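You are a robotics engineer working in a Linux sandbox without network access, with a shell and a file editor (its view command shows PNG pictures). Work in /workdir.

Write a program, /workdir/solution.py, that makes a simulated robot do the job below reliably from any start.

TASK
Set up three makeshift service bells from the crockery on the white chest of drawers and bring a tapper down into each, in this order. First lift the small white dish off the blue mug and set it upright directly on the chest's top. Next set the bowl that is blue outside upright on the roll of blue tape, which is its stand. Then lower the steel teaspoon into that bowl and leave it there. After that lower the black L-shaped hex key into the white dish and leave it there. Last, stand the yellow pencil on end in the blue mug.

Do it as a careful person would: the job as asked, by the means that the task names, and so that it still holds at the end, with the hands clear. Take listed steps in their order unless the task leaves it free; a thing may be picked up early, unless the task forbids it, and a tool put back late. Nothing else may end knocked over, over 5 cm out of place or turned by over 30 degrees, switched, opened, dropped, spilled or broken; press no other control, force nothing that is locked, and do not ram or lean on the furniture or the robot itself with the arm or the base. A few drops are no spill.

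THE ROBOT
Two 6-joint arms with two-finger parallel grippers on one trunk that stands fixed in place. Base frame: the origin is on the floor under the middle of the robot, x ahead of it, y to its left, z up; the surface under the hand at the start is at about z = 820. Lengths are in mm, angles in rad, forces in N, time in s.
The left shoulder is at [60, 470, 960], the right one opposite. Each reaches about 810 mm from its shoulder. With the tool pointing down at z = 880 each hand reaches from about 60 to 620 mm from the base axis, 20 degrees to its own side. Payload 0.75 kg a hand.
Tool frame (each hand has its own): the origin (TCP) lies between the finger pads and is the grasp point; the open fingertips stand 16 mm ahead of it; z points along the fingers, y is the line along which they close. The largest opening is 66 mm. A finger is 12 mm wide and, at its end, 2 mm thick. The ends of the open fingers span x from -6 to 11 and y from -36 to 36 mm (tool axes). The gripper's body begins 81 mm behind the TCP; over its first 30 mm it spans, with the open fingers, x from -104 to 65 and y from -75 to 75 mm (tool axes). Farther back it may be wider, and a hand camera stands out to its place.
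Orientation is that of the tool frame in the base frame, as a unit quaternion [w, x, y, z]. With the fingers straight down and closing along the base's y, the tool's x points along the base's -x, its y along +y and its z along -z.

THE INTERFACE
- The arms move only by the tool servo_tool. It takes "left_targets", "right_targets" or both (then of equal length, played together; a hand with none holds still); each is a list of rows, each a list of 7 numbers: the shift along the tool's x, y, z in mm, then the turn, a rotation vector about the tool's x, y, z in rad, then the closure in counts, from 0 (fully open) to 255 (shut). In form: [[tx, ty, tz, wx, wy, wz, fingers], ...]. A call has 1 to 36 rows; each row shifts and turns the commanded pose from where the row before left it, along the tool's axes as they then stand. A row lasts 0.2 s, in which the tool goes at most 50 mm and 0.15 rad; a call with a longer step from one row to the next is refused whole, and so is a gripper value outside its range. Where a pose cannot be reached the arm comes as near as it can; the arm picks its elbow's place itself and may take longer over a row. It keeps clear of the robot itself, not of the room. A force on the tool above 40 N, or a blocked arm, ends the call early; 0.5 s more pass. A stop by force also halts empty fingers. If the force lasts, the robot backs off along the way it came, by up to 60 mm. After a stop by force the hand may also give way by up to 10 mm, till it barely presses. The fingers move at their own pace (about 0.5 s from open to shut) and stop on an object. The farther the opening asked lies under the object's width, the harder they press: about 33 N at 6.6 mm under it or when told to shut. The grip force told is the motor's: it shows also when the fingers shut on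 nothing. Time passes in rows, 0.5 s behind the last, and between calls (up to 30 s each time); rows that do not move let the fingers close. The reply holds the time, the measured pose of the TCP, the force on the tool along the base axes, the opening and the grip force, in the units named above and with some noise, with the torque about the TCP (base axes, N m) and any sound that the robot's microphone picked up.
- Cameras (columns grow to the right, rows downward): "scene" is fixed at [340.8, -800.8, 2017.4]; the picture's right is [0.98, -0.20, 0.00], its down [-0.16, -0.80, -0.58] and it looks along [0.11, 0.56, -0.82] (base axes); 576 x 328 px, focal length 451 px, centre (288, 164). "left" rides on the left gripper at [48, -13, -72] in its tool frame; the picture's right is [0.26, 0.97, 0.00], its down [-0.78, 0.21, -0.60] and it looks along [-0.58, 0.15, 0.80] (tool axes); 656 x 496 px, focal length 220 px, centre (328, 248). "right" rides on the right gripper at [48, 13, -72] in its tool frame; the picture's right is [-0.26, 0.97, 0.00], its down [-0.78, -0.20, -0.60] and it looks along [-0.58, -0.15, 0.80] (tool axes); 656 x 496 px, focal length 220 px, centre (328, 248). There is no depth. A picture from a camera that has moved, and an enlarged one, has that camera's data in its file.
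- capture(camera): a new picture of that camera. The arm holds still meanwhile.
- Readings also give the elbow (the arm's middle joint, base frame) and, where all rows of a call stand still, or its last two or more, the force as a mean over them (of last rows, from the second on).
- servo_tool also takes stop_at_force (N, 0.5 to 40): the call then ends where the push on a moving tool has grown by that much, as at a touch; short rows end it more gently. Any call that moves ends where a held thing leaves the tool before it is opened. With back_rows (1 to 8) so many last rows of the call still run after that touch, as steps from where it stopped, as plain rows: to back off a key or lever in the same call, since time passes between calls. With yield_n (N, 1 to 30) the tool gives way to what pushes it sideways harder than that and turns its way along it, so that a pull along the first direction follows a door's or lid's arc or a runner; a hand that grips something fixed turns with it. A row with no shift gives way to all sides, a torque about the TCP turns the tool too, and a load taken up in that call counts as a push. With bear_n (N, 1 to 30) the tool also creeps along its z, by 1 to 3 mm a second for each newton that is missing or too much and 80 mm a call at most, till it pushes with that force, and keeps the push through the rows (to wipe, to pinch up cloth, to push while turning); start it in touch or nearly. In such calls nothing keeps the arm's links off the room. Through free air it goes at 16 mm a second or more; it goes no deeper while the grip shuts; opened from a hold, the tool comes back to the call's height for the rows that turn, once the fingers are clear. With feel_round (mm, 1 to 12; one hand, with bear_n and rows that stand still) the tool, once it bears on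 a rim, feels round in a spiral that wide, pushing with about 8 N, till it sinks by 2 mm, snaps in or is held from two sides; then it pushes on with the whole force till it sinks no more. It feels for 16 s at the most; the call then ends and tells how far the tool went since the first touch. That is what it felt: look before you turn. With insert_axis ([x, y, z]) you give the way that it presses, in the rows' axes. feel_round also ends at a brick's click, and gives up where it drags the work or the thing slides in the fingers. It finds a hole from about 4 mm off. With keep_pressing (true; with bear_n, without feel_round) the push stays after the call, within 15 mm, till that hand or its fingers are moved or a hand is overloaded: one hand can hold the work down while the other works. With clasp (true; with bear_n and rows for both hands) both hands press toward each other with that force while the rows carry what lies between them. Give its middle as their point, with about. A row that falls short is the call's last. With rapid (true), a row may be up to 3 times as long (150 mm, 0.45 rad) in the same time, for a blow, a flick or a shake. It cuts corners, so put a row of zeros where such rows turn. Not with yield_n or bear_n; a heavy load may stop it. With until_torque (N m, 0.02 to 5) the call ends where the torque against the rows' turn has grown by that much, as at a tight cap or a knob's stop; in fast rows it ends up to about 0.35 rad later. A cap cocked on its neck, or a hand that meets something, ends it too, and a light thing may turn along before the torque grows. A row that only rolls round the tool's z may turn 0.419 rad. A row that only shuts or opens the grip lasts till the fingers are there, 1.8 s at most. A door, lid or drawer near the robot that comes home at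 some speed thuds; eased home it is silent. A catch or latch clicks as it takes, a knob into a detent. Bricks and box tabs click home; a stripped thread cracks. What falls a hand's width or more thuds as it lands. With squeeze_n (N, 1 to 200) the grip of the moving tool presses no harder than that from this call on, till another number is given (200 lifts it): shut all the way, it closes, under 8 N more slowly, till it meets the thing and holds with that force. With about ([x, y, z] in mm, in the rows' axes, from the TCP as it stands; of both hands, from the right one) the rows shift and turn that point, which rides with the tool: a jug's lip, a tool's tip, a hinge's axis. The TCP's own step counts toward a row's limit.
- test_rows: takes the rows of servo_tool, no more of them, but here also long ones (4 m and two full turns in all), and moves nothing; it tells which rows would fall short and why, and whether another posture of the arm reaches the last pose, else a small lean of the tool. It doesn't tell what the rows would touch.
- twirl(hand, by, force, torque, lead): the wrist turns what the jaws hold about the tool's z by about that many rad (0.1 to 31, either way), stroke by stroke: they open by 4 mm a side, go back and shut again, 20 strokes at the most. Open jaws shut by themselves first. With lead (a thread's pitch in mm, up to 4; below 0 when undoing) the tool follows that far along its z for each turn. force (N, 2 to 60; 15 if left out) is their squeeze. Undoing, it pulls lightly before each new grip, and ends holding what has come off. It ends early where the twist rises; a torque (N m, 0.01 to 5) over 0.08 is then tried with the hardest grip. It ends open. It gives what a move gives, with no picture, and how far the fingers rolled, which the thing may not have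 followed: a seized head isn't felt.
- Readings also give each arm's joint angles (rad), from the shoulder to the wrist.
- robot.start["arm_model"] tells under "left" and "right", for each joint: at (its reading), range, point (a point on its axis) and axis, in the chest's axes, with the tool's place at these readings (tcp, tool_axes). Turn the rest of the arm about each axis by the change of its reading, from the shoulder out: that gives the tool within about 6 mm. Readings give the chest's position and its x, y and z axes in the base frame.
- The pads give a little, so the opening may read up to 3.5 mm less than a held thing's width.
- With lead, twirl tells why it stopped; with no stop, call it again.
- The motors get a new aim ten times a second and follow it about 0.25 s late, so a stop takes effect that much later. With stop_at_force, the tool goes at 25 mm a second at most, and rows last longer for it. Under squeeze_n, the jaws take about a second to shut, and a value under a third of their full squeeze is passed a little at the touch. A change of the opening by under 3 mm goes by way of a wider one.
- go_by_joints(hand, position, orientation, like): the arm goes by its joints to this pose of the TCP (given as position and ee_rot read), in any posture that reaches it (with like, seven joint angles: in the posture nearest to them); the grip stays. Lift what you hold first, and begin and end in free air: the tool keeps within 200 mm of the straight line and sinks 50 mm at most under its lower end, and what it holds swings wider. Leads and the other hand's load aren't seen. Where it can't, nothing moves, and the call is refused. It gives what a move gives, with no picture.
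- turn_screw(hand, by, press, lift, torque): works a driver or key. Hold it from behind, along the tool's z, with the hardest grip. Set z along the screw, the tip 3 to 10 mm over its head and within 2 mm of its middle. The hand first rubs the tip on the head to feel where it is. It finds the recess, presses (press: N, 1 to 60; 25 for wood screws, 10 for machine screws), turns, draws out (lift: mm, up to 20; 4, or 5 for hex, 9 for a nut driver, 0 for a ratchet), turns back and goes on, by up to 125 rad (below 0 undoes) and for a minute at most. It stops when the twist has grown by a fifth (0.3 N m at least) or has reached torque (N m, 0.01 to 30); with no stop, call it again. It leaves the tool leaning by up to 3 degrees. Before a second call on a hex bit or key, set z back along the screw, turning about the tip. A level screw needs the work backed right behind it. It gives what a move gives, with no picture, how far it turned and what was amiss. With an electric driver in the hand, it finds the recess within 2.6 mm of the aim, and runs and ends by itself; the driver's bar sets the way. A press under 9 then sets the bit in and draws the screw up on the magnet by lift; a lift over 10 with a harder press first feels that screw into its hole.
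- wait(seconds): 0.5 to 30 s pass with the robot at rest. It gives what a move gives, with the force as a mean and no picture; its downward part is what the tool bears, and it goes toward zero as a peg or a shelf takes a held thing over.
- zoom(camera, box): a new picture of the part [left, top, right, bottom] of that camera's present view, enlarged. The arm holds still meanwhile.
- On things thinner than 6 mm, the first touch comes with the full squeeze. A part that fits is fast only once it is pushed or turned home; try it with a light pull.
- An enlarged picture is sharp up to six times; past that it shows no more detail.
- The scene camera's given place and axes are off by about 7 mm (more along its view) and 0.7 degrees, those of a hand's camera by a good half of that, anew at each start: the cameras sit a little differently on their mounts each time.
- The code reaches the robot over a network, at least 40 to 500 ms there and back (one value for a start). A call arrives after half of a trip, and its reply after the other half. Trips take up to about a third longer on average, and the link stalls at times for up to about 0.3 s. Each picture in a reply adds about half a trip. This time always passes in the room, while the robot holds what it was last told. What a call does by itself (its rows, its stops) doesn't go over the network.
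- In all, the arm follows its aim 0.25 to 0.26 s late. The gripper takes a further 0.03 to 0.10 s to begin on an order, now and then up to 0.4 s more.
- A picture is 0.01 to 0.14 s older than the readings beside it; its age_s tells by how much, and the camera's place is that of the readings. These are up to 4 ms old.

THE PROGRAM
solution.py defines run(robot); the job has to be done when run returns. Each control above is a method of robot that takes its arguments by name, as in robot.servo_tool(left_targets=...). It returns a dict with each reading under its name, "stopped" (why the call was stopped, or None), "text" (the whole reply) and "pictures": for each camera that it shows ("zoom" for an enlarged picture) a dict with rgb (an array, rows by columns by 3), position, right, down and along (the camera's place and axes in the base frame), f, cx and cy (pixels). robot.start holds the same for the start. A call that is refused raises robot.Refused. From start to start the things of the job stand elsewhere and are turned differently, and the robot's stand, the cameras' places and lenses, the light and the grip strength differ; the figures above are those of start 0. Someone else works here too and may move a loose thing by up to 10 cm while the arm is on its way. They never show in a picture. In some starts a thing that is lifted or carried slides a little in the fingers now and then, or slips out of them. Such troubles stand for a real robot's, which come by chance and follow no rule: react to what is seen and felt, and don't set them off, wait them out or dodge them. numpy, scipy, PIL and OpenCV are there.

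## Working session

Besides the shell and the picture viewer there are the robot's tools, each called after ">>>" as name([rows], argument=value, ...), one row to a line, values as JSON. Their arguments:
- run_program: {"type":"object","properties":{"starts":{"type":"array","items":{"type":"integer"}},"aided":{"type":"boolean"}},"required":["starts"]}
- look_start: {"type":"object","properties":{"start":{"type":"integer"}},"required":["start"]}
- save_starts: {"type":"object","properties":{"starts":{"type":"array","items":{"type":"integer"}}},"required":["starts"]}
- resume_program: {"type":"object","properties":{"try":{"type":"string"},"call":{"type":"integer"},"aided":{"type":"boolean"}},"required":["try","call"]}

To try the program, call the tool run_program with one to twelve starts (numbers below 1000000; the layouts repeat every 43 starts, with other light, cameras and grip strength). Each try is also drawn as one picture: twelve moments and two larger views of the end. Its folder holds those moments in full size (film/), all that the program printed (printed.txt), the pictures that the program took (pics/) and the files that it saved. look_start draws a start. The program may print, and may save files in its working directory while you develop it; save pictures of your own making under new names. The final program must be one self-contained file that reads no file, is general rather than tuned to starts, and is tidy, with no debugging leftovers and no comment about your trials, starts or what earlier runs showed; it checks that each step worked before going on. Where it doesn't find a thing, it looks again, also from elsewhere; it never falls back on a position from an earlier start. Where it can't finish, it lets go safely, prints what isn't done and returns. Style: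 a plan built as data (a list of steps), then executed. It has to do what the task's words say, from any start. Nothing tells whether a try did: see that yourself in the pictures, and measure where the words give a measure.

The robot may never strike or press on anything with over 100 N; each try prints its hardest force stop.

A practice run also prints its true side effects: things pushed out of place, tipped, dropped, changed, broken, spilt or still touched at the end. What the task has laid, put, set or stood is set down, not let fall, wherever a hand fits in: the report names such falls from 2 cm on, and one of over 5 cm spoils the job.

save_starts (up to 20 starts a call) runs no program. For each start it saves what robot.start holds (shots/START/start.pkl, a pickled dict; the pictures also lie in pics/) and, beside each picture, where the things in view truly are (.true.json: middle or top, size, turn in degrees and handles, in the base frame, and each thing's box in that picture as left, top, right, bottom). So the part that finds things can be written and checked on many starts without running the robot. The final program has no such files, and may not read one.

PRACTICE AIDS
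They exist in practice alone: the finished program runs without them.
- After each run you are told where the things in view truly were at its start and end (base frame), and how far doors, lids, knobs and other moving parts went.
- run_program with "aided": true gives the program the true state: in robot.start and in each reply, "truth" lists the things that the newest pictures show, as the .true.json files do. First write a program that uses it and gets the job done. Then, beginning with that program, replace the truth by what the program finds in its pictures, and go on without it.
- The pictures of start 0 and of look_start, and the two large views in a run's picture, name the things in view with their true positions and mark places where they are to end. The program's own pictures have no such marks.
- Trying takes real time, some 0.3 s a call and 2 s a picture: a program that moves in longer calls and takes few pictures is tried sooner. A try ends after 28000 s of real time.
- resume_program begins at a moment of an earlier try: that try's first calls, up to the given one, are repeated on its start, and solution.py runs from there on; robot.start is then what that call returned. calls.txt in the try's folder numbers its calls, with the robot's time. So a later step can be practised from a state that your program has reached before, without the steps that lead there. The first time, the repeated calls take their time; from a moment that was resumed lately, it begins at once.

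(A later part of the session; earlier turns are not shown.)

```bash
cd /workdir; cat parts/p7_steps.py parts/p8_survey.py
```

```text
# ---------------------------------------------------------------- the plan

@dataclass
class Step:
    words: str
    thing: object
    support: object
    seats: dict = None      # where the thing may be let go (see `pitched`), each with what speaks against it
    approach: float = 30.0  # height above the seat from which it is lowered
    beyond: float = 3.0     # how far below the seat the hand may feel for the support
    lowest: float = 0.0     # least height of the TCP over the support's foot


PLAN = [
    Step("set the white dish upright on the chest's top", DISH, CHEST),
    Step("set the blue bowl upright on the roll of tape", BOWL, TAPE, {(0, 0, 0, 17): 0}, approach=35),
    Step("lower the teaspoon into the bowl", SPOON, BOWL,
         {(22, -16, 0, 45): 0.3, (30, -24, 0, 42): 0, (38, -28, 0, 47): 0.1, (45, -28, 0, 54): 0.4}, approach=75),
    Step("lower the hex key into the dish", KEY, DISH,
         {(15, -15, -15, 16.5): 0, (20, -18, -15, 19.5): 0.1, (26, -18, -15, 24): 0.5}, approach=45),
    Step("stand the pencil on end in the mug", PENCIL, MUG,
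         {(90, 0, 0, 92): 0, (81, -6, 0, 91): 0.05, (72, -13, 0, 88): 0.4,
          (270, 0, 0, 92): 0, (261, -6, 0, 91): 0.05, (252, -13, 0, 88): 0.4},
         approach=115, beyond=20, lowest=112),
]


# ---------------------------------------------------------------- surveying

RESTS = {   # what else than the top a thing may rest on, and in which poses (see `pitched`)
    DISH: (MUG, [(0, 0, 0, 94), (-10, 12, 0, 94.5), (-20, 20, 0, 96)]),
    BOWL: (TAPE, [(0, 0, 0, 17), (8, -5, 0, 20), (15, -9, 0, 22), (22, -13, 0, 25)]),
    SPOON: (BOWL, [(34, -30, 0, 42), (28, -22, 0, 42), (40, -34, 0, 48)]),
    KEY: (DISH, [(15, -17, -15, 16), (165, -17, 15, 21)]),
    PENCIL: (MUG, [(56, -21, 0, 76), (72, -17, 0, 88), (90, -4, 0, 93), (236, -15, 0, 80), (252, -10, 0, 90),
                   (270, 4, 0, 93)]),
}
ROUND_THINGS, SLIM_THINGS = (MUG, DISH, BOWL, TAPE, BOTTLE), (PENCIL, KEY, SPOON)
LYING = spread(7, 7, 0.5, 0.003, 0.003, 0.06)       # doubt about a thing that rests level
LEANING = spread(7, 7, 4, 0.1, 0.1, 0.1)            # and about one that may not
SURE, LIKELY = 0.7, 0.45                            # qualities of a sighting


class SceneCamera:
    """The fixed camera. Its pose is set right by the chest's top, which is level and of known size."""

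    def __init__(self, robot):
        self.robot, self.top = robot, None

    def view(self):
        """A view of the whole top, pieced together from enlarged pictures."""
        wide = self.robot.capture(camera="scene")["pictures"]["scene"]
        first = self.top is None
        if first:
            self.find_top(wide)
        tiles = [self.robot.zoom(camera="scene", box=box)["pictures"]["zoom"]
                 for box in self.boxes(View(wide, self.pose, self.top))]
        view = View(joined(wide, tiles), self.pose, self.top)
        if first:
            self.level(view)
        return view

    def find_top(self, picture):
        """Searches for the top all over the room, and then along its own length, which its edges tell least."""
        self.pose, self.top = camera_pose(picture), shift(550, 100, TOP)
        view, doubt = View(picture, self.pose, self.top), self.doubt()
        seen = search(view, CHEST, [shift(0, 0, TOP)], level_grid((550, 100), (200, 450), 5), doubt, count=40)
        if seen.quality < LIKELY / 2:
            self.top = None
            raise Setback("the chest does not show")
        offsets = np.outer(np.arange(-500, 501, 3), seen.pose[:3, 1])
        self.top = best_of([seen, search(view, CHEST, [seen.pose], offsets, doubt, count=10)]).pose

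    def doubt(self):
        """What the camera's error makes of the top's pose."""
        about = lever(self.top[:3, 3] - self.pose[:3, 3])
        return about @ spread(6, 6, 8, 0.008, 0.008, 0.008) @ about.T + spread(20, 20, 0.1, 1e-4, 1e-4, 1e-4)

    def level(self, view):
        seen = best_fit(view, CHEST, self.top, self.doubt(), 12).pose
        pose = shift(view.eye) @ inverse(shift(-seen[:3, 3]) @ seen) @ shift(-view.eye) @ view.pose
        top = pose @ inverse(view.pose) @ seen
        way = UP + 0.5 * pose[2, 2] * pose[:3, 2]
        lift = shift(way * (TOP - top[2, 3]) / way[2])
        self.top, self.pose = lift @ top, lift @ pose
        view.pose = self.pose

    def boxes(self, view):
        """Parts of the view that show the top and what stands on it at 1.25 mm a pixel."""
        spots = place(self.top, level_grid((-10, 0), HALF_TOP + (15, 0), 30))
        pixels = view.project(np.vstack([spots, spots[spots[:, 0] > self.top[0, 3] - 120] + 110 * UP]))
        whole = np.array(view.open.shape[::-1])
        u, v = pixels[sample(view.open, pixels) > 0].T
        width, height = size = whole * 1.25 * view.f / np.linalg.norm(self.top[:3, 3] - view.eye)
        boxes = []
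        for top in np.linspace(v.min(), v.max() - height, int(np.ptp(v) / height + 0.95)):
            row = u[(v >= top) & (v <= top + height)]
            count = int(np.ptp(row) / width + 0.9)
            lefts = np.linspace(row.min(), row.max() - width, count)
            for left in lefts if count > 1 else [(row.min() + row.max() - width) / 2]:
                corner = np.clip((left, top), 0, whole - size)
                boxes.append([int(number) for number in (*corner, *corner + size)])
        return boxes


def doubt_about(pose):
    return LYING if min(lean(pose), np.pi - lean(pose)) < 3 * DEG else LEANING


def sightings_near(view, table, shape, pose, within, reach, count):
    """Sightings of the shape within some millimetres of the pose."""
    mask = table.mask(view, shape, pose)
    turns = [0] if isinstance(shape, Round) else np.arange(-9, 10, 3) * DEG
    poses = likely_poses(view, shape, pose @ turn("z", turns), level_grid((0, 0), (within, within), 2), mask, count)
    return [fit(view, shape, near, doubt_about(pose), reach, mask) for near in [pose] + poses]


def seen_near(view, table, shape, pose, within=6):
    return best_of(sightings_near(view, table, shape, pose, within, 4, 1))


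def seen_close(view, table, shape, pose):
    """The best sighting near the pose in a close view, where shadows make colours tell less than outlines."""
    sightings = [seen for reach in (4, 14) for seen in sightings_near(view, table, shape, pose, 12, reach, 2)]
    return best_of(replace(seen, colour=2.5 * seen.colour) for seen in sightings)


def seen_on_top(view, table, shape):
    """The best sighting of the shape anywhere that the mapped things leave open."""
    mask = table.bare(view, shape)
    offsets = level_grid(table.top[:3, 3], HALF_TOP, 3 if isinstance(shape, Round) else 2.5)
    seen = search(view, shape, shift(0, 0, TOP) @ shape.lies, offsets, LYING, mask)
    if shape in (DISH, BOWL) and seen.quality < SURE:
        tilts = shift(0, 0, TOP) @ HEADINGS[::2, None] @ pitched([(12, 0, 0, 7), (24, 0, 0, 14)])
        askew = search(view, shape, tilts.reshape(-1, 4, 4), level_grid(table.top[:3, 3], HALF_TOP, 6), LEANING, mask)
        seen = askew if askew.quality > max(seen.quality + 0.2, SURE) else seen
    if isinstance(shape, Slim) and seen.quality and table.depth(shape, seen.pose, DISH) > 0:
        seen.support /= 2
    seen.support *= min(1.0, seen.share / shape.least_share)
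    return seen


def seen_stacked(view, table, shape):
    """The best sighting of the shape on or in the thing that it may rest on, or of the mug under the dish."""
    if shape is MUG:
        dish = search(view, DISH, [shift(0, 0, TOP + 94)], level_grid(table.top[:3, 3], HALF_TOP, 3), LYING)
        if dish.quality > LIKELY:
            mug = seen_near(view, table.changed(DISH, dish.pose), MUG, shift(0, 0, -94) @ dish.pose, 8)
            mug.share += dish.share * dish.quality
            return mug
    if shape not in RESTS or RESTS[shape][0] not in table.things:
        return Sighting(None)
    support, rests = RESTS[shape]
    bases = shift(table.things[support][:3, 3]) @ turn("z", np.arange(72) * 5 * DEG)[:, None] @ pitched(rests)
    level = Sighting(None)
    if isinstance(shape, Round):
        level, bases = seen_near(view, table, shape, bases[0, 0], 28 if shape is DISH else 8), bases[::3]
        if level.quality > SURE:
            return level
    mask = table.mask(view, shape, bases[0, 0])
    poses = likely_poses(view, shape, bases.reshape(-1, 4, 4), level_grid((0, 0), (9, 9), 3), mask, 4)
    askew = best_of(fit(view, shape, near, LEANING, 6, mask) for near in poses)
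    return askew if askew.quality > level.quality + 0.18 else level


def seen_over_rim(view, table, shape):
    """The best sighting of a slim thing that lies on the dish's rim, with one end down or across it."""
    dish, length, sightings = table.things[DISH], np.ptp(shape.spine[:, 0]), []
    mask = table.bare(view, shape, DISH) * table.mask(view, shape, shift(DISH.height * UP) @ dish)
    offsets = level_grid(dish[:3, 3], np.full(2, DISH.radius + length / 2), 3)
    for rise, roll in product((-36, -23, 0, 23, 36), shape.rolls):
        pose = turn("y", -np.arcsin(rise / length)) @ turn("x", roll * DEG)
        pose = shift(0, 0, TOP + (3 + abs(rise) / 2 if rise else DISH.height)) @ pose
        if place(pose, shape.spine[:, :3])[:, 2].min() > TOP - 5:
            sightings.append(search(view, shape, Slim.lies[::2] @ pose, offsets, LEANING, mask, 2))
    return best_of(seen for seen in sightings if seen.quality and table.depth(shape, seen.pose, DISH) > -10)


def seen_anywhere(view, table, shape, before):
    """Searches the likelier kinds of place first; another has to look clearly better to win."""
    for other in (KEY, PENCIL):     # their shadows would pass for steel
        if shape is SPOON and other in table.things:
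            view.cover(place(table.things[other], other.hull), 4, view.colour("steel"))
    height = 0 if before.pose is None else before.pose[2, 3] - TOP
    searches = [(seen_stacked, LIKELY), (seen_on_top, LIKELY)]
    if isinstance(shape, Slim) and height < 10:
        searches.reverse()
    if isinstance(shape, Slim) and height < 35 and table.rests_on(DISH, CHEST):
        searches.append((seen_over_rim, SURE))
    best = best_of([searches[0][0](view, table, shape), before])
    for seen_there, least in searches[1:]:
        if best.quality < SURE:
            other = seen_there(view, table, shape)
            best = other if other.quality > max(best.quality + 0.15, least) else best
    return best


def seen_again(view, table, shape):
    """The shape in a close view: near its place on the map, unless it shows better somewhere around."""
    pose = table.things[shape]
    seen = seen_close(view, table, shape, pose)
    if seen.quality < 0.85 or shape is SPOON:   # its handle alone fits either way round
        other = seen_anywhere(view, table, shape, Sighting(None))
        if other.quality > LIKELY and apart(other.pose, pose) < 140:
            other = seen_close(view, table, shape, other.pose)
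            return other if other.merit > 1.07 * seen.merit else seen
    return seen


def with_handle(view, table):
    """The mug's pose, turned so that its handle lies where blue shows, or else where it would be hidden."""
    pose = table.things[MUG]
    mask = table.mask(view, MUG, pose) * (1 - view.within(place(pose, MUG.hull)))
    handles = place(pose @ HEADINGS, along_polyline(MUG.handle[1:-1], 6))
    pixels = view.project(handles)
    seen = sample(mask, pixels)
    scores = ((sample(view.colour("blue"), pixels) * seen).sum(1) + 1.5) / (seen.sum(1) + 3)
    scores += (np.roll(scores, 1) + np.roll(scores, -1)) / 2 + np.linalg.norm(handles[:, 0] - view.eye, axis=1) / 2000
    return pose @ HEADINGS[scores.argmax()]


def update_map(view, table, shapes):
    """Moves the shapes on the map to where the view shows them, and returns those that it doesn't show."""
    seen = {shape: seen_near(view, table, shape, table.things[shape]) if shape in table.things else Sighting(None)
            for shape in shapes}
    unsure = {shape: table.things.pop(shape, None) for shape in shapes
              if seen[shape].quality < (LIKELY if shape is BOTTLE else SURE)}
    for shape in shapes:
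        if shape in unsure:
            seen[shape] = seen_anywhere(view, table, shape, seen[shape])
        pose = seen[shape].pose if seen[shape].quality >= LIKELY else unsure[shape]
        if pose is not None:
            table.things[shape] = pose
    for shape in [shape for shape in shapes if shape in table.things]:
        if shape in (DISH, BOWL) and table.depth(shape, table.things[shape], RESTS[shape][0]) > 0:
            stacked = seen_stacked(view, table, shape)
            table.things[shape] = stacked.pose if stacked.quality > LIKELY else table.things[shape]
        elif shape is MUG:
            table.things[MUG] = with_handle(view, table)
    note("map", seen, unsure)
    return [shape for shape in shapes if seen[shape].quality < LIKELY]
```

```bash
cd /workdir; cat parts/p9_job.py
```

```text
# ---------------------------------------------------------------- doing it

HELD = spread(4, 1.5, 4, 0.06, 0.1, 0.06)   # doubt about a held thing, in the tool's axes
ATTEMPTS = 8                                # for each step


class Job:
    """Carries out PLAN with both arms."""

    def __init__(self, robot):
        self.arms = [Arm(robot, hand) for hand in ("left", "right")]
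        self.camera = SceneCamera(robot)
        self.table = None
        self.unseen = []        # things that the last survey didn't find
        self.lifted = set()     # things that were lifted and have not been set down since
        self.spent = Counter()  # attempts made at each step

    def go(self, arm, pose):
        """Takes the hand to the pose by a route over the things."""
        for _ in range(3):
            arm.travel(route(self.table, arm, pose) if self.table else [pose])
            if apart(arm.pose, pose) < 25:
                return
        raise Setback(f"the {arm.hand} arm doesn't get to where it is sent")

    def park(self):
        for arm in self.arms:
            if apart(arm.pose, arm.home) > 60:
                self.go(arm, arm.home)

    # Looking

    def look(self, arm):
        """A view from the hand. It sets the arm's pose right, and that of crockery in the fingers."""
        view = arm.view(self.table.top)
        if arm.load and isinstance(arm.load[0], Round):
            shape = arm.load[0]
            about = lever(arm.held[:3, 3] - arm.pose[:3, 3]) @ np.kron(np.eye(2), arm.pose[:3, :3])
            seen = best_fit(view, shape, arm.held, about @ HELD @ about.T, 24)
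            note("load", shape.name, "%.2f %.2f" % (seen.support, seen.share), difference(inverse(arm.pose) @ seen.pose, arm.load[1]) * [1, 1, 1, 57, 57, 57], "gap", arm.gap)
            if seen.support > 0.6:
                arm.load = shape, inverse(arm.pose) @ seen.pose
        if arm.load:
            view.cover(place(arm.held, arm.load[0].hull), 12)
        arm.locate(view, self.table.landmarks(view))
        return view

    def wake(self, arm):
        """A hand's first look is taken from high above the things, as its pose is still in doubt."""
        if not arm.calibrated:
            arm.open(WIDEST)
            self.go(arm, shift(365, 140 * arm.side, 1135) @ turn("z", -0.8 * arm.side) @ turn("y", np.pi - 0.25))
            self.look(arm)

    def lookouts(self, places):
        """Views from the hands: of these places first, then of the whole top."""
        for target in places + list(place(self.table.top, [(-30, y, 0) for y in (320, 110, -110, -320)])):
            arm = min(self.arms, key=lambda arm: np.linalg.norm(target - arm.shoulder))
            x, y, _ = target - arm.shoulder
            height = 40 if BOTTLE in self.table.things else 150
            pose = shift(arm.shoulder) @ turn("z", np.arctan2(y, x)) @ shift(min(np.hypot(x, y) - 150, 450), 0, height)
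            pose = pose @ turn("y", np.pi - 0.2)
            if hand_gap(self.table, arm, pose[None], WIDEST)[0] < 20:
                pose = arm.raised(pose, 70)
            self.wake(arm)
            arm.open(WIDEST)
            self.go(arm, pose)
            note("LOOKOUT", target)
            yield self.look(arm)
            self.park()

    def survey(self):
        """Maps the things with the scene camera, and looks from the hands for those that it doesn't show."""
        self.park()
        scene = self.camera.view()
        self.table = self.table or Table(self.camera.top)
        self.unseen = []
        for shapes in (ROUND_THINGS, SLIM_THINGS):
            missing = [shape for shape in update_map(scene, self.table, shapes)
                       if shape is not BOTTLE or BOTTLE not in self.table.things]
            places = [self.table.things[shape][:3, 3] for shape in missing if shape in self.table.things]
            for view in self.lookouts(places) if missing else ():
                missing = update_map(view, self.table, missing)
                if not missing:
                    break
            self.unseen += missing
        self.park()
        note("TRUTH", self.table)

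    def find_support(self, arm, support):
        """Maps the support anew, by the hand's view or else the scene camera's. Tells whether either shows it."""
        pose = self.table.things[support]
        seen = seen_near(self.look(arm), self.table, support, pose, 12)
        note("find", support.name, seen, pose)
        if seen.quality < SURE or seen.share < 0.4:
            view = self.camera.view()
            view.cover(place(arm.held, arm.load[0].hull), 6)
            seen = seen_near(view, self.table, support, pose)
            note("find", support.name, seen, pose)
            if LIKELY < seen.quality <= SURE:
                return True
            if seen.quality <= LIKELY:
                seen = seen_on_top(view, self.table, support)
        if seen.quality > SURE:
            self.table.things[support] = unspun(seen.pose, pose)
        return seen.quality > SURE

    # Handling

    def follow(self, arm, shape):
        """Maps the shape anew from the hand, and returns the small move that it seems to have made."""
        things = self.table.things
        expected, seen = things[shape], seen_again(self.look(arm), self.table, shape)
        note("find", shape.name, seen, things[shape])
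        if seen.quality <= LIKELY:
            raise Setback(f"the {shape.name} doesn't show where it was")
        things[shape] = unspun(seen.pose, expected) if isinstance(shape, Round) else seen.pose
        now, before = lying(shape, things[shape]), lying(shape, expected)
        if np.linalg.norm(difference(now, before) * [1, 1, 1, 60, 60, 60]) > 25:
            raise Setback(f"the {shape.name} is not where it was")
        return now @ inverse(before)

    def pick(self, arm, shape, grasp):
        """Closes in on the shape with two looks, grips it, lifts it and checks that it has come along."""
        things, crockery = self.table.things, isinstance(shape, Round)
        self.wake(arm)
        roomy = shaft_gap(self.table, arm, grasp[None], WIDEST, shape, (42, 75))[0] > 15
        arm.open(WIDEST if roomy else shape.opening)
        self.go(arm, arm.raised(grasp, 75))
        grasp = self.follow(arm, shape) @ grasp
        arm.settle(arm.raised(grasp, 42), 3.0, 3)
        grasp = self.follow(arm, shape) @ grasp
        arm.open(shape.opening)
        arm.settle(arm.raised(grasp, 25 if crockery else 14), 3.0, 3)
        if not arm.descend(grasp, 0 if crockery else 9):
            raise Setback(f"the fingers have met something over the {shape.name}")
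        if not crockery:
            arm.touch_down(grasp, 14 if self.table.rests_on(shape, CHEST) else 2)
        arm.shut()
        note("shut", arm.gap, difference(arm.pose, grasp) * [1, 1, 1, 57, 57, 57])
        if not shape.thickness[0] < arm.gap < shape.thickness[1]:
            raise Setback(f"the fingers have no sound grip on the {shape.name}")
        (nearer,), _ = slides(self.table, arm, shape, grasp[None])
        note("slide", (nearer - grasp)[:3, 3], arm.leverage(grasp))
        rise = max(50, self.table.sunk(shape) + 25)
        arm.load = shape, inverse(grasp) @ things.pop(shape)
        self.lifted.add(shape)
        if apart(nearer, grasp) > 5:
            arm.slide(shift(6 * UP) @ nearer)
        arm.travel([arm.raised(nearer, rise)])
        arm.settle(arm.raised(nearer, rise - 5), 12.0, 2)
        self.look(arm)
        if arm.gap < shape.thickness[0]:
            raise Setback(f"the {shape.name} has slid in the fingers")

    def hover(self, arm, goal):
        """Brings the load over the best of the goal's poses, and returns that one."""
        shape, hold = arm.load
        turning = Rotation.from_matrix(goal.poses[:, :3, :3] @ arm.held[:3, :3].T).magnitude()
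        goal = replace(goal, costs=goal.costs + 0.2 * turning)
        cost, end, _ = best_release(self.table, arm, shape, hold[None], 0, goal, slack=8)
        if not np.isfinite(cost):
            raise Setback(f"the {shape.name} can't be set down as it is held")
        self.go(arm, arm.raised(goal.poses[end] @ inverse(hold), goal.approach + 15))
        return goal.poses[end]

    def lower(self, arm, end, approach, beyond):
        """Lowers the load till it is borne, lets go and takes the hand away."""
        shape = arm.load[0]
        for _ in range(2):
            arm.settle(arm.raised(end @ inverse(arm.load[1]), approach), 3.0, 4)
            self.look(arm)
        release = end @ inverse(arm.load[1])
        if not arm.descend(release, 13):
            arm.travel([arm.raised(release, approach)])
            raise Setback(f"the {shape.name} has met something on its way down")
        self.lifted.discard(shape)
        arm.touch_down(release, beyond)
        note("release", difference(arm.pose, release) * [1, 1, 1, 57, 57, 57])
        self.table.things[shape], arm.load = end, None
        arm.open(shape.opening)
        if shape is PENCIL:
            arm.travel([arm.pose @ shift(0, 0, -45)])

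    def put_on_top(self, arm, spot):
        goal = on_top(self.table, arm.load[0], spot)
        self.lower(arm, self.hover(arm, goal), goal.approach, goal.beyond)

    def put_into(self, arm, step):
        """Puts the load on or into its support; if the arm hides that, it first steps aside for a look."""
        things, support, stepped_aside = self.table.things, step.support, False
        for _ in range(4):
            expected = things[support]
            end = self.hover(arm, into(self.table, step))
            if not self.find_support(arm, support) and not stepped_aside:
                self.go(arm, aside(self.table, arm, self.camera.pose[:3, 3], expected[:3, 3] + support.height * UP / 2))
                stepped_aside = True
                note("ASIDE")
                if not self.find_support(arm, support):
                    raise Setback(f"the {support.name} is not where it was")
            elif apart(things[support], expected) < 15 and lean(end @ inverse(arm.held)) < 8 * DEG:
                end = shift(things[support][:3, 3] - expected[:3, 3]) @ end
                return self.lower(arm, end, step.approach, step.beyond)
        raise Setback(f"the {step.thing.name} doesn't come into line with the {support.name}")

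    def sweep(self, shape):
        """Pushes a slim thing that no grasp reaches into the open. Tells whether there was a way to."""
        arm, first, last = best_sweep(self.table, self.arms, shape)
        if arm is None:
            return False
        note("SWEEP", arm.hand, first[:3, 3], last[:3, 3], "tilt %.0f" % (180 - lean(first) / DEG))
        self.table.failed.append(first)     # if another stroke is needed, this one has not helped
        self.wake(arm)
        arm.open(shape.opening)
        self.go(arm, first @ shift(0, 0, -100))
        stroke = (last - first)[:3, 3]
        first = self.follow(arm, shape) @ first
        arm.shut()
        for back in (60, 30, 12):
            arm.settle(first @ shift(0, 0, -back), 3.0, 3)
        arm.touch_down(first, 12)
        arm.slide(shift(stroke + UP) @ arm.pose)
        arm.travel([arm.pose @ shift(0, 0, -70)])
        return True

    def let_go(self, arm, origin):
        """Sets down what the hand still holds, best where it came from, and takes the hand clear."""
        if arm.load:
            for spot in [origin, *islice(free_spots(self.table, arm.load[0], [arm], [1]), 8)]:
                with suppress(Setback):
                    if arm.load:
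                        self.put_on_top(arm, spot)
        if arm.load:
            arm.touch_down(arm.pose, arm.held[2, 3] - TOP + 20)
            arm.load = None
        if arm.gap < 25:
            arm.open(30)
        arm.travel([arm.raised(arm.pose, 60)])

    def attempt(self, step):
        """One move toward the step's end. Tells whether there was any to make."""
        if not {step.thing, step.support} - {CHEST} <= set(self.table.things):
            return False
        move = choose_move(self.table, self.arms, step, PLAN[PLAN.index(step) + 1:])
        if isinstance(step.thing, Slim) and not self.table.rests_on(step.thing, step.support):
            if (move.arm is None or self.table.hemmed(step.thing)) and self.sweep(step.thing):
                return True
        if move.arm is None:
            return False
        note("MOVE", step.thing.name, move.arm.hand, "%.1f" % move.cost, move.spot, "tilt %.0f" % (180 - lean(move.grasp) / DEG))
        origin = self.table.things[step.thing]
        try:
            self.pick(move.arm, step.thing, move.grasp)
            if move.spot is None:
                self.put_into(move.arm, step)
            else:
                self.put_on_top(move.arm, move.spot)
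        except Setback as setback:
            note("SETBACK", setback)
            print(f"Setback: {setback}.")
            self.table.failed.append(move.grasp)
        finally:
            self.table.things.setdefault(step.thing, origin)
            self.let_go(move.arm, np.r_[origin[:2, 3], TOP])
        return True

    def done(self, step):
        """A thing that has only fallen into its place is still to be set down, as long as attempts are left."""
        if not (self.table and self.table.rests_on(step.thing, step.support)):
            return False
        return step.thing not in self.lifted or self.spent[step.words] >= ATTEMPTS

    def left_to_do(self):
        return [step for step in PLAN if not self.done(step)]

    def run(self):
        """Surveys and makes one move at a time, always for the first step that the survey doesn't show done."""
        troubles = 0
        while troubles < ATTEMPTS:
            try:
                self.survey()
                steps = self.left_to_do()
                if not steps or self.spent[steps[0].words] >= ATTEMPTS:
                    break
                hopeful = self.attempt(steps[0]) and steps[0].thing not in self.unseen
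                self.spent[steps[0].words] += 1 if hopeful else ATTEMPTS / 2
            except Exception as trouble:
                note("SETBACK", trouble, "" if isinstance(trouble, Setback) else __import__("traceback").format_exc())
                print(f"Setback: {trouble}.")
                troubles += 1
        with suppress(Setback):
            self.park()
        return self.left_to_do()


def run(robot):
    job = Job(robot)
    steps = job.run()
    for step in PLAN:
        if step in steps:
            print(f"Not done: {step.words}.")
        elif step.thing in job.lifted:
            print(f"Not done with care, as the {step.thing.name} fell into its place: {step.words}.")
        elif step.thing in job.unseen:
            print(f"Done, but no view confirms it: {step.words}.")
    if not steps and not job.lifted:
        print("The three bells are set up, each with its tapper.")
```

```bash
cd /workdir; cat parts/p4_arm.py
```

```text
# ---------------------------------------------------------------- the arms

LINKS = (305.9, 300.0, 200.0)           # shoulder to elbow, to wrist, to TCP
FINGERTIP = np.array([4.3, 0.0, 16.0])  # middle of the fingertips in the tool frame
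WIDEST = 66.0
JOINT_RANGES = np.array([(-3, -1.2, 0.25, -3, 0.1, -3), (3, 1.39, 3, 3, 2.16, 3)])
STILL = np.array([0.03, 0.07, 0.07, 0.05, 0.05, 0.05]) * DEG    # a joint that near its goal is left alone
PLAY = spread(*np.array([0.4, 0.6, 0.6, 2.5, 1.2, 3.0]) * DEG, 4, 4, 3)     # of the joints, and the map's offset


class Setback(Exception):
    """Something went otherwise than planned; the step begins anew with a look at the chest."""


def finger_span(z):
    """A finger's section at the height z in the tool frame: from x, to x, and from y, to y beyond half the gap."""
    back = 15.0 - z
    return -0.5 - 0.34 * back, 9.3 + 0.2 * back, 0.09 * back, 2 + 0.42 * back


def finger_balls(gap):
    balls = []
    for z in (13.5, 8, 0, -11, -25, -42, -62):
        x0, x1, y0, y1 = finger_span(z)
        radius = max(2.0, (y1 - y0) / 2)
        balls += [(x, way * (gap + y0 + y1) / 2, z, radius)
                  for x in np.linspace(x0 + radius, x1 - radius, 3) for way in (1, -1)]
    return np.array(balls)


def body_balls(side):
    rail = [(0, y, -102, 24) for y in np.linspace(-54, 54, 5)]
    spine = [(x, 0, -105, 27) for x in np.linspace(-80, 40, 6)]
    wrist = [(0, 0, z, 44) for z in (-135, -165, -200)]
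    return np.array(rail + spine + wrist + [(54, -13 * side, -86, 24)], float)


def place_balls(pose, balls):
    centres = place(pose, balls[:, :3])
    return np.concatenate([centres, np.broadcast_to(balls[:, 3:], centres.shape[:-1] + (1,))], -1)


class Fingers:
    """The edges of the open fingers that the hand's own camera sees, in the tool frame."""

    def outline(self, eye):
        rows = []
        for way in (1, -1):
            a, b, c, d = np.array([(9.3, 33, 15.5), (-0.45, 32.55, 14.5), (-21.9, 38.2, -48.1),
                                   (18.6, 50.9, -28.7)]) * [1, way, 1]
            rows += [line_edge(eye, p, q, (p + q) / 2 - inside, LIGHT, 1, count)
                     for p, q, inside, count in ((a, b, d, 6), (b, c, d, 16), (a, d, c, 16))]
        return np.vstack(rows)

    def probes(self, eye):
        return []


class Arm:
    """One arm. Its poses are true ones on the map; `play` is what lies between them and the readings."""

    def __init__(self, robot, hand):
        self.robot, self.hand = robot, hand
        self.side = 1 if hand == "left" else -1
        self.shoulder = np.array([60.0, 470.0 * self.side, 960.0])
        self.body = body_balls(self.side)
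        # The arm parks further back where the scene camera looks over it from behind.
        swing = 0.7 * ramp(-robot.start["pictures"]["scene"]["position"][0], 20, 200)
        self.home = shift(self.shoulder) @ turn("z", -(1.51 + swing) * self.side) @ shift(251, 0, 80)
        self.home = self.home @ turn("z", 0.21 * self.side) @ turn("y", np.pi - 0.1)
        self.play, self.doubt = np.zeros(9), PLAY.copy()
        self.counts = 0
        self.load = None        # the shape in the fingers and its pose in the tool frame
        w, x, y, z = robot.start[f"{hand}_ee_rot"]
        read = shift(robot.start[f"{hand}_position"])
        read[:3, :3] = Rotation.from_quat([x, y, z, w]).as_matrix()
        self.zeros = self.solve(read) - self.joint_readings(robot.start)
        self.take_reading(robot.start)
        self.aim = self.looked_from = self.angles
        self.bias = np.zeros(6)  # lead of the aim over each joint in the middle of its dead band
        self.mount = inverse(self.chain(self.angles)[-1]) @ camera_pose(robot.start["pictures"][hand])
        self.calibrated = False

    # The linkage

    def chain(self, angles):
        """The frames of the six joints and of the tool."""
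        frames = [shift(self.shoulder)]
        for axis, length, angle in zip("zyyzyz", (0, 0, *LINKS[:2], 0, 0), np.moveaxis(angles, -1, 0)):
            frames.append(frames[-1] @ shift(0, 0, length) @ turn(axis, angle))
        return frames[1:] + [frames[-1] @ shift(0, 0, LINKS[2])]

    def wrist(self, pose):
        return pose[..., :3, 3] - LINKS[2] * pose[..., :3, 2] - self.shoulder

    def solve(self, pose):
        """The joint angles for a pose (or several), with the elbow up."""
        x, y, z = np.moveaxis(self.wrist(pose), -1, 0)
        upper, fore = LINKS[:2]
        elbow = np.arccos(np.clip((x * x + y * y + z * z - upper ** 2 - fore ** 2) / (2 * upper * fore), -1, 1))
        heading = np.arctan2(y, x)
        reach = np.arctan2(np.hypot(x, y), z) - np.arctan2(fore * np.sin(elbow), upper + fore * np.cos(elbow))
        rest = turn("y", -reach - elbow) @ turn("z", -heading) @ pose
        return np.stack([heading, reach, elbow, np.arctan2(rest[..., 1, 2], rest[..., 0, 2]), lean(rest),
                         np.arctan2(rest[..., 2, 1], -rest[..., 2, 0])], -1)

    def leverage(self, pose):
        """What a load costs the shoulder: the level distances of the wrist and of the TCP from it, added up."""
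        return np.linalg.norm(self.wrist(pose)[..., :2], axis=-1) + apart(pose, shift(self.shoulder))

    def strain(self, pose, leverage=np.inf, slack=0):
        """How hard a pose is for the arm: 0 at ease, and without bounds near a limit or a straight wrist."""
        _, reach, elbow, twist, bend, roll = np.moveaxis(self.solve(pose), -1, 0)
        parts = np.array([ramp(np.linalg.norm(self.wrist(pose), axis=-1) - slack, 530, 592),
                          ramp(self.leverage(pose) - leverage - 2 * slack, -110, 25),
                          ramp(reach, 1.25, 1.39), ramp(elbow, 2.4, 2.8), ramp(abs(twist), 1.2, 2.5),
                          ramp(-bend, -0.6, -0.22), ramp(bend, 1.95, 2.15), ramp(abs(roll), 2.6, 2.95)])
        return np.where(parts.max(0) < 1, (parts ** 3 + 2 * parts ** 16).sum(0), np.inf)

    def raised(self, pose, height):
        """The pose lifted, and drawn toward the shoulder where the arm would be too short for it."""
        wrist = self.wrist(pose)
        longest = np.maximum(np.linalg.norm(wrist, axis=-1), 566)
        level = np.sqrt(np.maximum(longest ** 2 - (wrist[..., 2] + height) ** 2, 1))
        excess = np.maximum(1 - level / np.hypot(wrist[..., 0], wrist[..., 1]), 0)
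        return shift(-excess * wrist[..., 0], -excess * wrist[..., 1], height) @ pose

    def links(self, pose):
        """Balls along the forearm and the upper arm."""
        frames = self.chain(self.solve(pose))
        return np.concatenate([place_balls(frames[k], np.array([(0, 0, z, 42.0) for z in range(100, 301, 50)]))
                               for k in (1, 2)], -2)

    # Readings

    def joint_readings(self, reply):
        """The readings of the six joints that move, with the same sense of turn for both arms."""
        return np.delete(reply[f"{self.hand}_joint angles"], 2) * [-self.side, 1, 1, -self.side, 1, -self.side]

    def take_reading(self, reply):
        self.angles, self.gap = self.zeros + self.joint_readings(reply), reply[f"{self.hand}_finger_gap"]
        self.push = reply[f"{self.hand}_ft_force"][2]

    @property
    def pose(self):
        return shift(self.play[6:]) @ self.chain(self.angles + self.play[:6])[-1]

    @property
    def held(self):
        return self.pose @ self.load[1]

    def angles_for(self, pose):
        return self.solve(shift(-self.play[6:]) @ pose) - self.play[:6]

    def sensitivity(self):
        """How the tool's pose changes with the play."""
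        *joints, tool = self.chain(self.angles + self.play[:6])
        axes = [frame[:3, "xyz".index(axis)] for frame, axis in zip(joints, "zyyzyz")]
        columns = [np.r_[np.cross(axis, tool[:3, 3] - frame[:3, 3]), axis] for frame, axis in zip(joints, axes)]
        return np.column_stack(columns + [np.eye(6, 3)])

    # Moves

    def play_rows(self, rows):
        """Tells whether the rows ran to their end."""
        for start in range(0, len(rows), 36):
            reply = self.robot.servo_tool(**{f"{self.hand}_targets": rows[start:start + 36]})
            self.take_reading(reply)
            short = "out of reach" in reply["text"]
            if reply["stopped"]:
                note("STOP", reply["stopped"][:90], np.linalg.norm(self.wrist(self.pose)))
                self.aim, self.bias = self.angles, np.zeros(6)
            elif short:
                note("SHORT", reply["text"].split("out of reach")[1][:150])
                self.aim = self.angles + self.bias
            if self.load and (self.gap < 0.6 or "left the tool" in (reply["stopped"] or "")):
                name, self.load = self.load[0].name, None
                raise Setback(f"the {name} has slipped from the fingers")
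            if reply["stopped"] or short:
                return False
        return True

    def stretch(self, angles):
        """How far out the wrist is, from 0 near the shoulder to 1."""
        return ramp(np.hypot(*self.wrist(self.chain(angles)[-1])[:2]), 330, 540)

    def sticking(self, angles):
        """Half the dead band that friction gives each joint; the shoulder's grows with the reach."""
        return np.array([0.1, 0.55 + 0.55 * self.stretch(angles), 0.28, 0.08, 0.08, 0.08]) * DEG

    def run_to(self, goal, pace, way=None):
        """Takes the joints straight to these angles, at most `pace` mm a row. Tells whether nothing stopped them.

        Each joint's aim keeps to that edge of its dead band where it moves toward the goal, unless `way` gives
        its place in the band (from -1 to 1). Of shoulder and elbow, one that stays is drawn the same way as the other.
        """
        start, goal = self.angles, np.clip(goal, *JOINT_RANGES)
        if way is None:
            way = np.sign(goal - start) * (abs(goal - start) > STILL)
            way[1:3] = way[1] or 0.6 * way[2], way[2] or (2.5 if way[1] < 0 else 0.6) * way[1]
        first, last = (angles + self.bias + way * self.sticking(angles) for angles in (start, goal))
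        aims = [self.aim]
        for aim, most in ((first, 40), (last, pace)):
            line = self.chain(np.linspace(aims[-1], aim, 9))[-1]
            steps = np.array([difference(b, a) for a, b in zip(line, line[1:])]) * [1, 1, 1, 280, 280, 280]
            longest = np.linalg.norm(steps.reshape(-1, 3), axis=1).max()
            aims += list(np.linspace(aims[-1], aim, int(8 * longest / most) + 2)[1:])
        line = self.chain(np.array(aims))[-1]
        rows = [[*difference(inverse(a) @ b, np.eye(4)).tolist(), self.counts] for a, b in zip(line, line[1:])]
        self.aim = last
        if not self.play_rows(rows + [[0] * 6 + [self.counts]]):
            return False
        lead, moved, half = self.aim - self.angles, self.angles - start, self.sticking(self.angles)
        self.bias = np.where(moved * np.sign(way) > 4 * STILL, lead - np.sign(way) * half,
                             np.clip(self.bias, lead - half, lead + half))
        return True

    def legs(self, pose):
        """The joint angles by which a move to the pose goes.

        Where the arm is nearly straight, the friction of a shoulder and an elbow that turn opposite ways reads
        as an overload. There they take turns, and the one that lifts the hand goes first.
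        """
        start, goal = self.angles, self.angles_for(pose)
        change = goal - start
        bent = 1.05 if self.load and self.load[0] is BOWL else 0.8
        if change[1] * change[2] > 0 or abs(change[1]) < STILL[1]:
            return [goal]
        further = np.linalg.norm(self.wrist(pose)) - np.linalg.norm(self.wrist(self.pose))
        if abs(further) < 1:
            goal = self.angles_for(shift(-further * unit(self.wrist(pose))) @ pose)
            goal[2] = start[2]
        if abs(further) < 1 or min(start[2], goal[2]) > bent:
            return [goal]
        border = start + change * np.clip((bent - start[2]) / change[2], 0, 1)
        first, last = (start, border) if change[2] > 0 else (border, goal)
        stairs = np.linspace(first, last, 2 + (int(abs(last - first)[1] / 0.09) if self.load else 0))
        points = [start, first]
        for a, b in zip(stairs, stairs[1:]):
            middle = self.chain((a + b) / 2)
            wrist = self.chain(np.r_[(a[0] + b[0]) / 2, np.minimum(a, b)[1:]])[3]
            points += [self.solve(shift(wrist[:3, 3] - middle[3][:3, 3]) @ middle[-1]), b]
        points.append(goal)
        return [q for before, q in zip(points, points[1:]) if not np.allclose(before, q)]

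    def move(self, pose, pace):
        """Goes to the pose by the joints. Friction alone can stop the arm, so a stopped move is taken up again."""
        for share in (1, 0.6, 0.4):
            legs, before = self.legs(pose), None
            for goal in legs:
                if before is not None:
                    goal = np.where(abs(goal - before) < 1e-6, self.angles, goal)
                if not self.run_to(goal, pace * share):
                    break
                before = goal
            else:
                return
        raise Setback(f"the {self.hand} arm is held up")

    def travel(self, poses):
        for pose in poses:
            self.move(pose, 20.0 if self.load else 35.0)

    def slide(self, pose):
        """Takes the hand along the top to the pose, in short steps that each aim at the pose's height."""
        for _ in range(int(apart(pose, self.pose) / 6) + 1):
            left = (pose - self.pose)[:3, 3] * [1, 1, 0]
            if np.linalg.norm(left) > 5:
                self.run_to(self.angles_for(shift(-left * max(1 - 10 / np.linalg.norm(left), 0)) @ pose), 12.0)

    def miss(self, pose):
        change = difference(pose, self.pose)
        return np.linalg.norm(change[:3]) + 40 * np.linalg.norm(change[3:])

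    def settle(self, pose, within, tries):
        for _ in range(tries):
            if self.miss(pose) > within:
                self.move(pose, 12.0)

    def over(self, pose):
        return self.pose[2, 3] - pose[2, 3]

    def descend(self, pose, height):
        """Comes down to this height over the pose in ever shorter steps. Tells whether the way was free."""
        lefts = [self.over(pose) - height]
        while lefts[-1] > 1.2:
            if len(lefts) > 3 and lefts[-4] - lefts[-1] < min(lefts[-1], 10) / 2 or len(lefts) > 15:
                return lefts[-1] < 4
            self.move(self.raised(pose, height + max(lefts[-1] - 25, 0.3 * lefts[-1] - 1.5, 0)), 12.0)
            lefts.append(self.over(pose) - height)
        note("descend", np.array(lefts), difference(self.pose, self.raised(pose, height)) * [1, 1, 1, 57, 57, 57])
        return True

    def touch_down(self, pose, below):
        """Creeps down toward the pose and at most so far below it, till something bears the hand."""
        heights, pushes, biases = [self.over(pose)], [self.push], [self.bias]
        while heights[-1] > 1 - below:
            goal = self.angles_for(self.raised(pose, heights[-1] - 2.5))
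            goal[1:3] = np.maximum(goal, self.angles)[1:3]
            stopped = not self.run_to(goal, 12.0)
            heights.append(self.over(pose))
            pushes.append(self.push)
            biases.append(self.bias)
            stalled = len(heights) > 3 and heights[-4] - heights[-1] < 2.5
            pushed = self.push > max(0, *pushes[:2]) + 6 + 2 * max(heights[-2] - heights[-1], 0)
            if stopped or stalled or pushed:
                note("touch", np.array(heights))
                self.bias = biases[max(len(biases) - 4, 0)]
                return self.ease_off()
        note("no touch", np.array(heights))

    def ease_off(self):
        """Stops pressing but stays in touch. Near the shoulder, friction alone would keep up a hard push."""
        touch, pose = self.angles, self.pose
        self.run_to(touch, 12.0, np.array([0, 1, 1, 0, 0, 0]) * (0.1 + 0.8 * self.stretch(touch)))
        if self.over(pose) > 1.5:
            note("rose", self.over(pose))
            self.run_to(touch, 12.0)

    def open(self, gap):
        self.counts = int(np.clip(255 * (1 - gap / WIDEST), 0, 255))
        if abs(self.gap - gap) > 2:
            self.play_rows([[0] * 6 + [self.counts]] * 3)

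    def shut(self):
        self.counts = 255
        rows = [[0] * 6 + [255]] * 7
        if not (self.play_rows(rows) or self.play_rows(rows)):
            raise Setback(f"the {self.hand} hand doesn't shut")

    # The hand's camera

    def view(self, top):
        """A view with the fingers blanked. The first with open fingers tells how the camera sits on the hand."""
        picture = self.robot.capture(camera=self.hand)["pictures"][self.hand]
        view = View(picture, self.pose @ self.mount, top)
        if not self.calibrated and self.gap > WIDEST - 2:
            seen = fit(view, Fingers(), self.pose, spread(4, 4, 4, 0.005, 0.005, 0.005), 24)
            if seen.support > 0.6:
                self.mount, self.calibrated = inverse(seen.pose) @ view.pose, True
                view.pose = self.pose @ self.mount
        for way in (1, -1):
            corners = [(x, way * (self.gap / 2 + y), z) for z in np.linspace(16, -75, 20)
                       for x in finger_span(z)[:2] for y in finger_span(z)[2:]]
            knuckle = [(26, way * (self.gap / 2 + y), z) for y in (8, 30) for z in (-45, -60)]
            view.cover(place(self.pose, corners + knuckle), 4)
        return view

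    def locate(self, view, landmarks):
        """Corrects the play, and with it the view's pose, by where the landmarks' edges lie in the view."""
        self.doubt += PLAY * min(0.5, 0.01 + 0.25 * np.sum((self.angles - self.looked_from) ** 2))
        self.looked_from = self.angles
        jacobian, pivot = self.sensitivity(), shift(self.pose[:3, 3])
        doubt = jacobian @ self.doubt @ jacobian.T
        reach = int(np.clip(700 * np.sqrt(np.trace(doubt[3:, 3:])), 9, 36))
        seen = best_fit(view, Edges(landmarks, pivot), pivot, doubt, reach)
        if seen.support > 0.45:
            gain = self.doubt @ jacobian.T @ np.linalg.inv(doubt)
            self.play -= gain @ difference(seen.pose, pivot)
            self.doubt -= gain @ (doubt - seen.doubt) @ gain.T
            view.pose = self.pose @ self.mount
        note("locate", "%.2f" % seen.support, self.play[:6] / DEG, self.play[6:])
```

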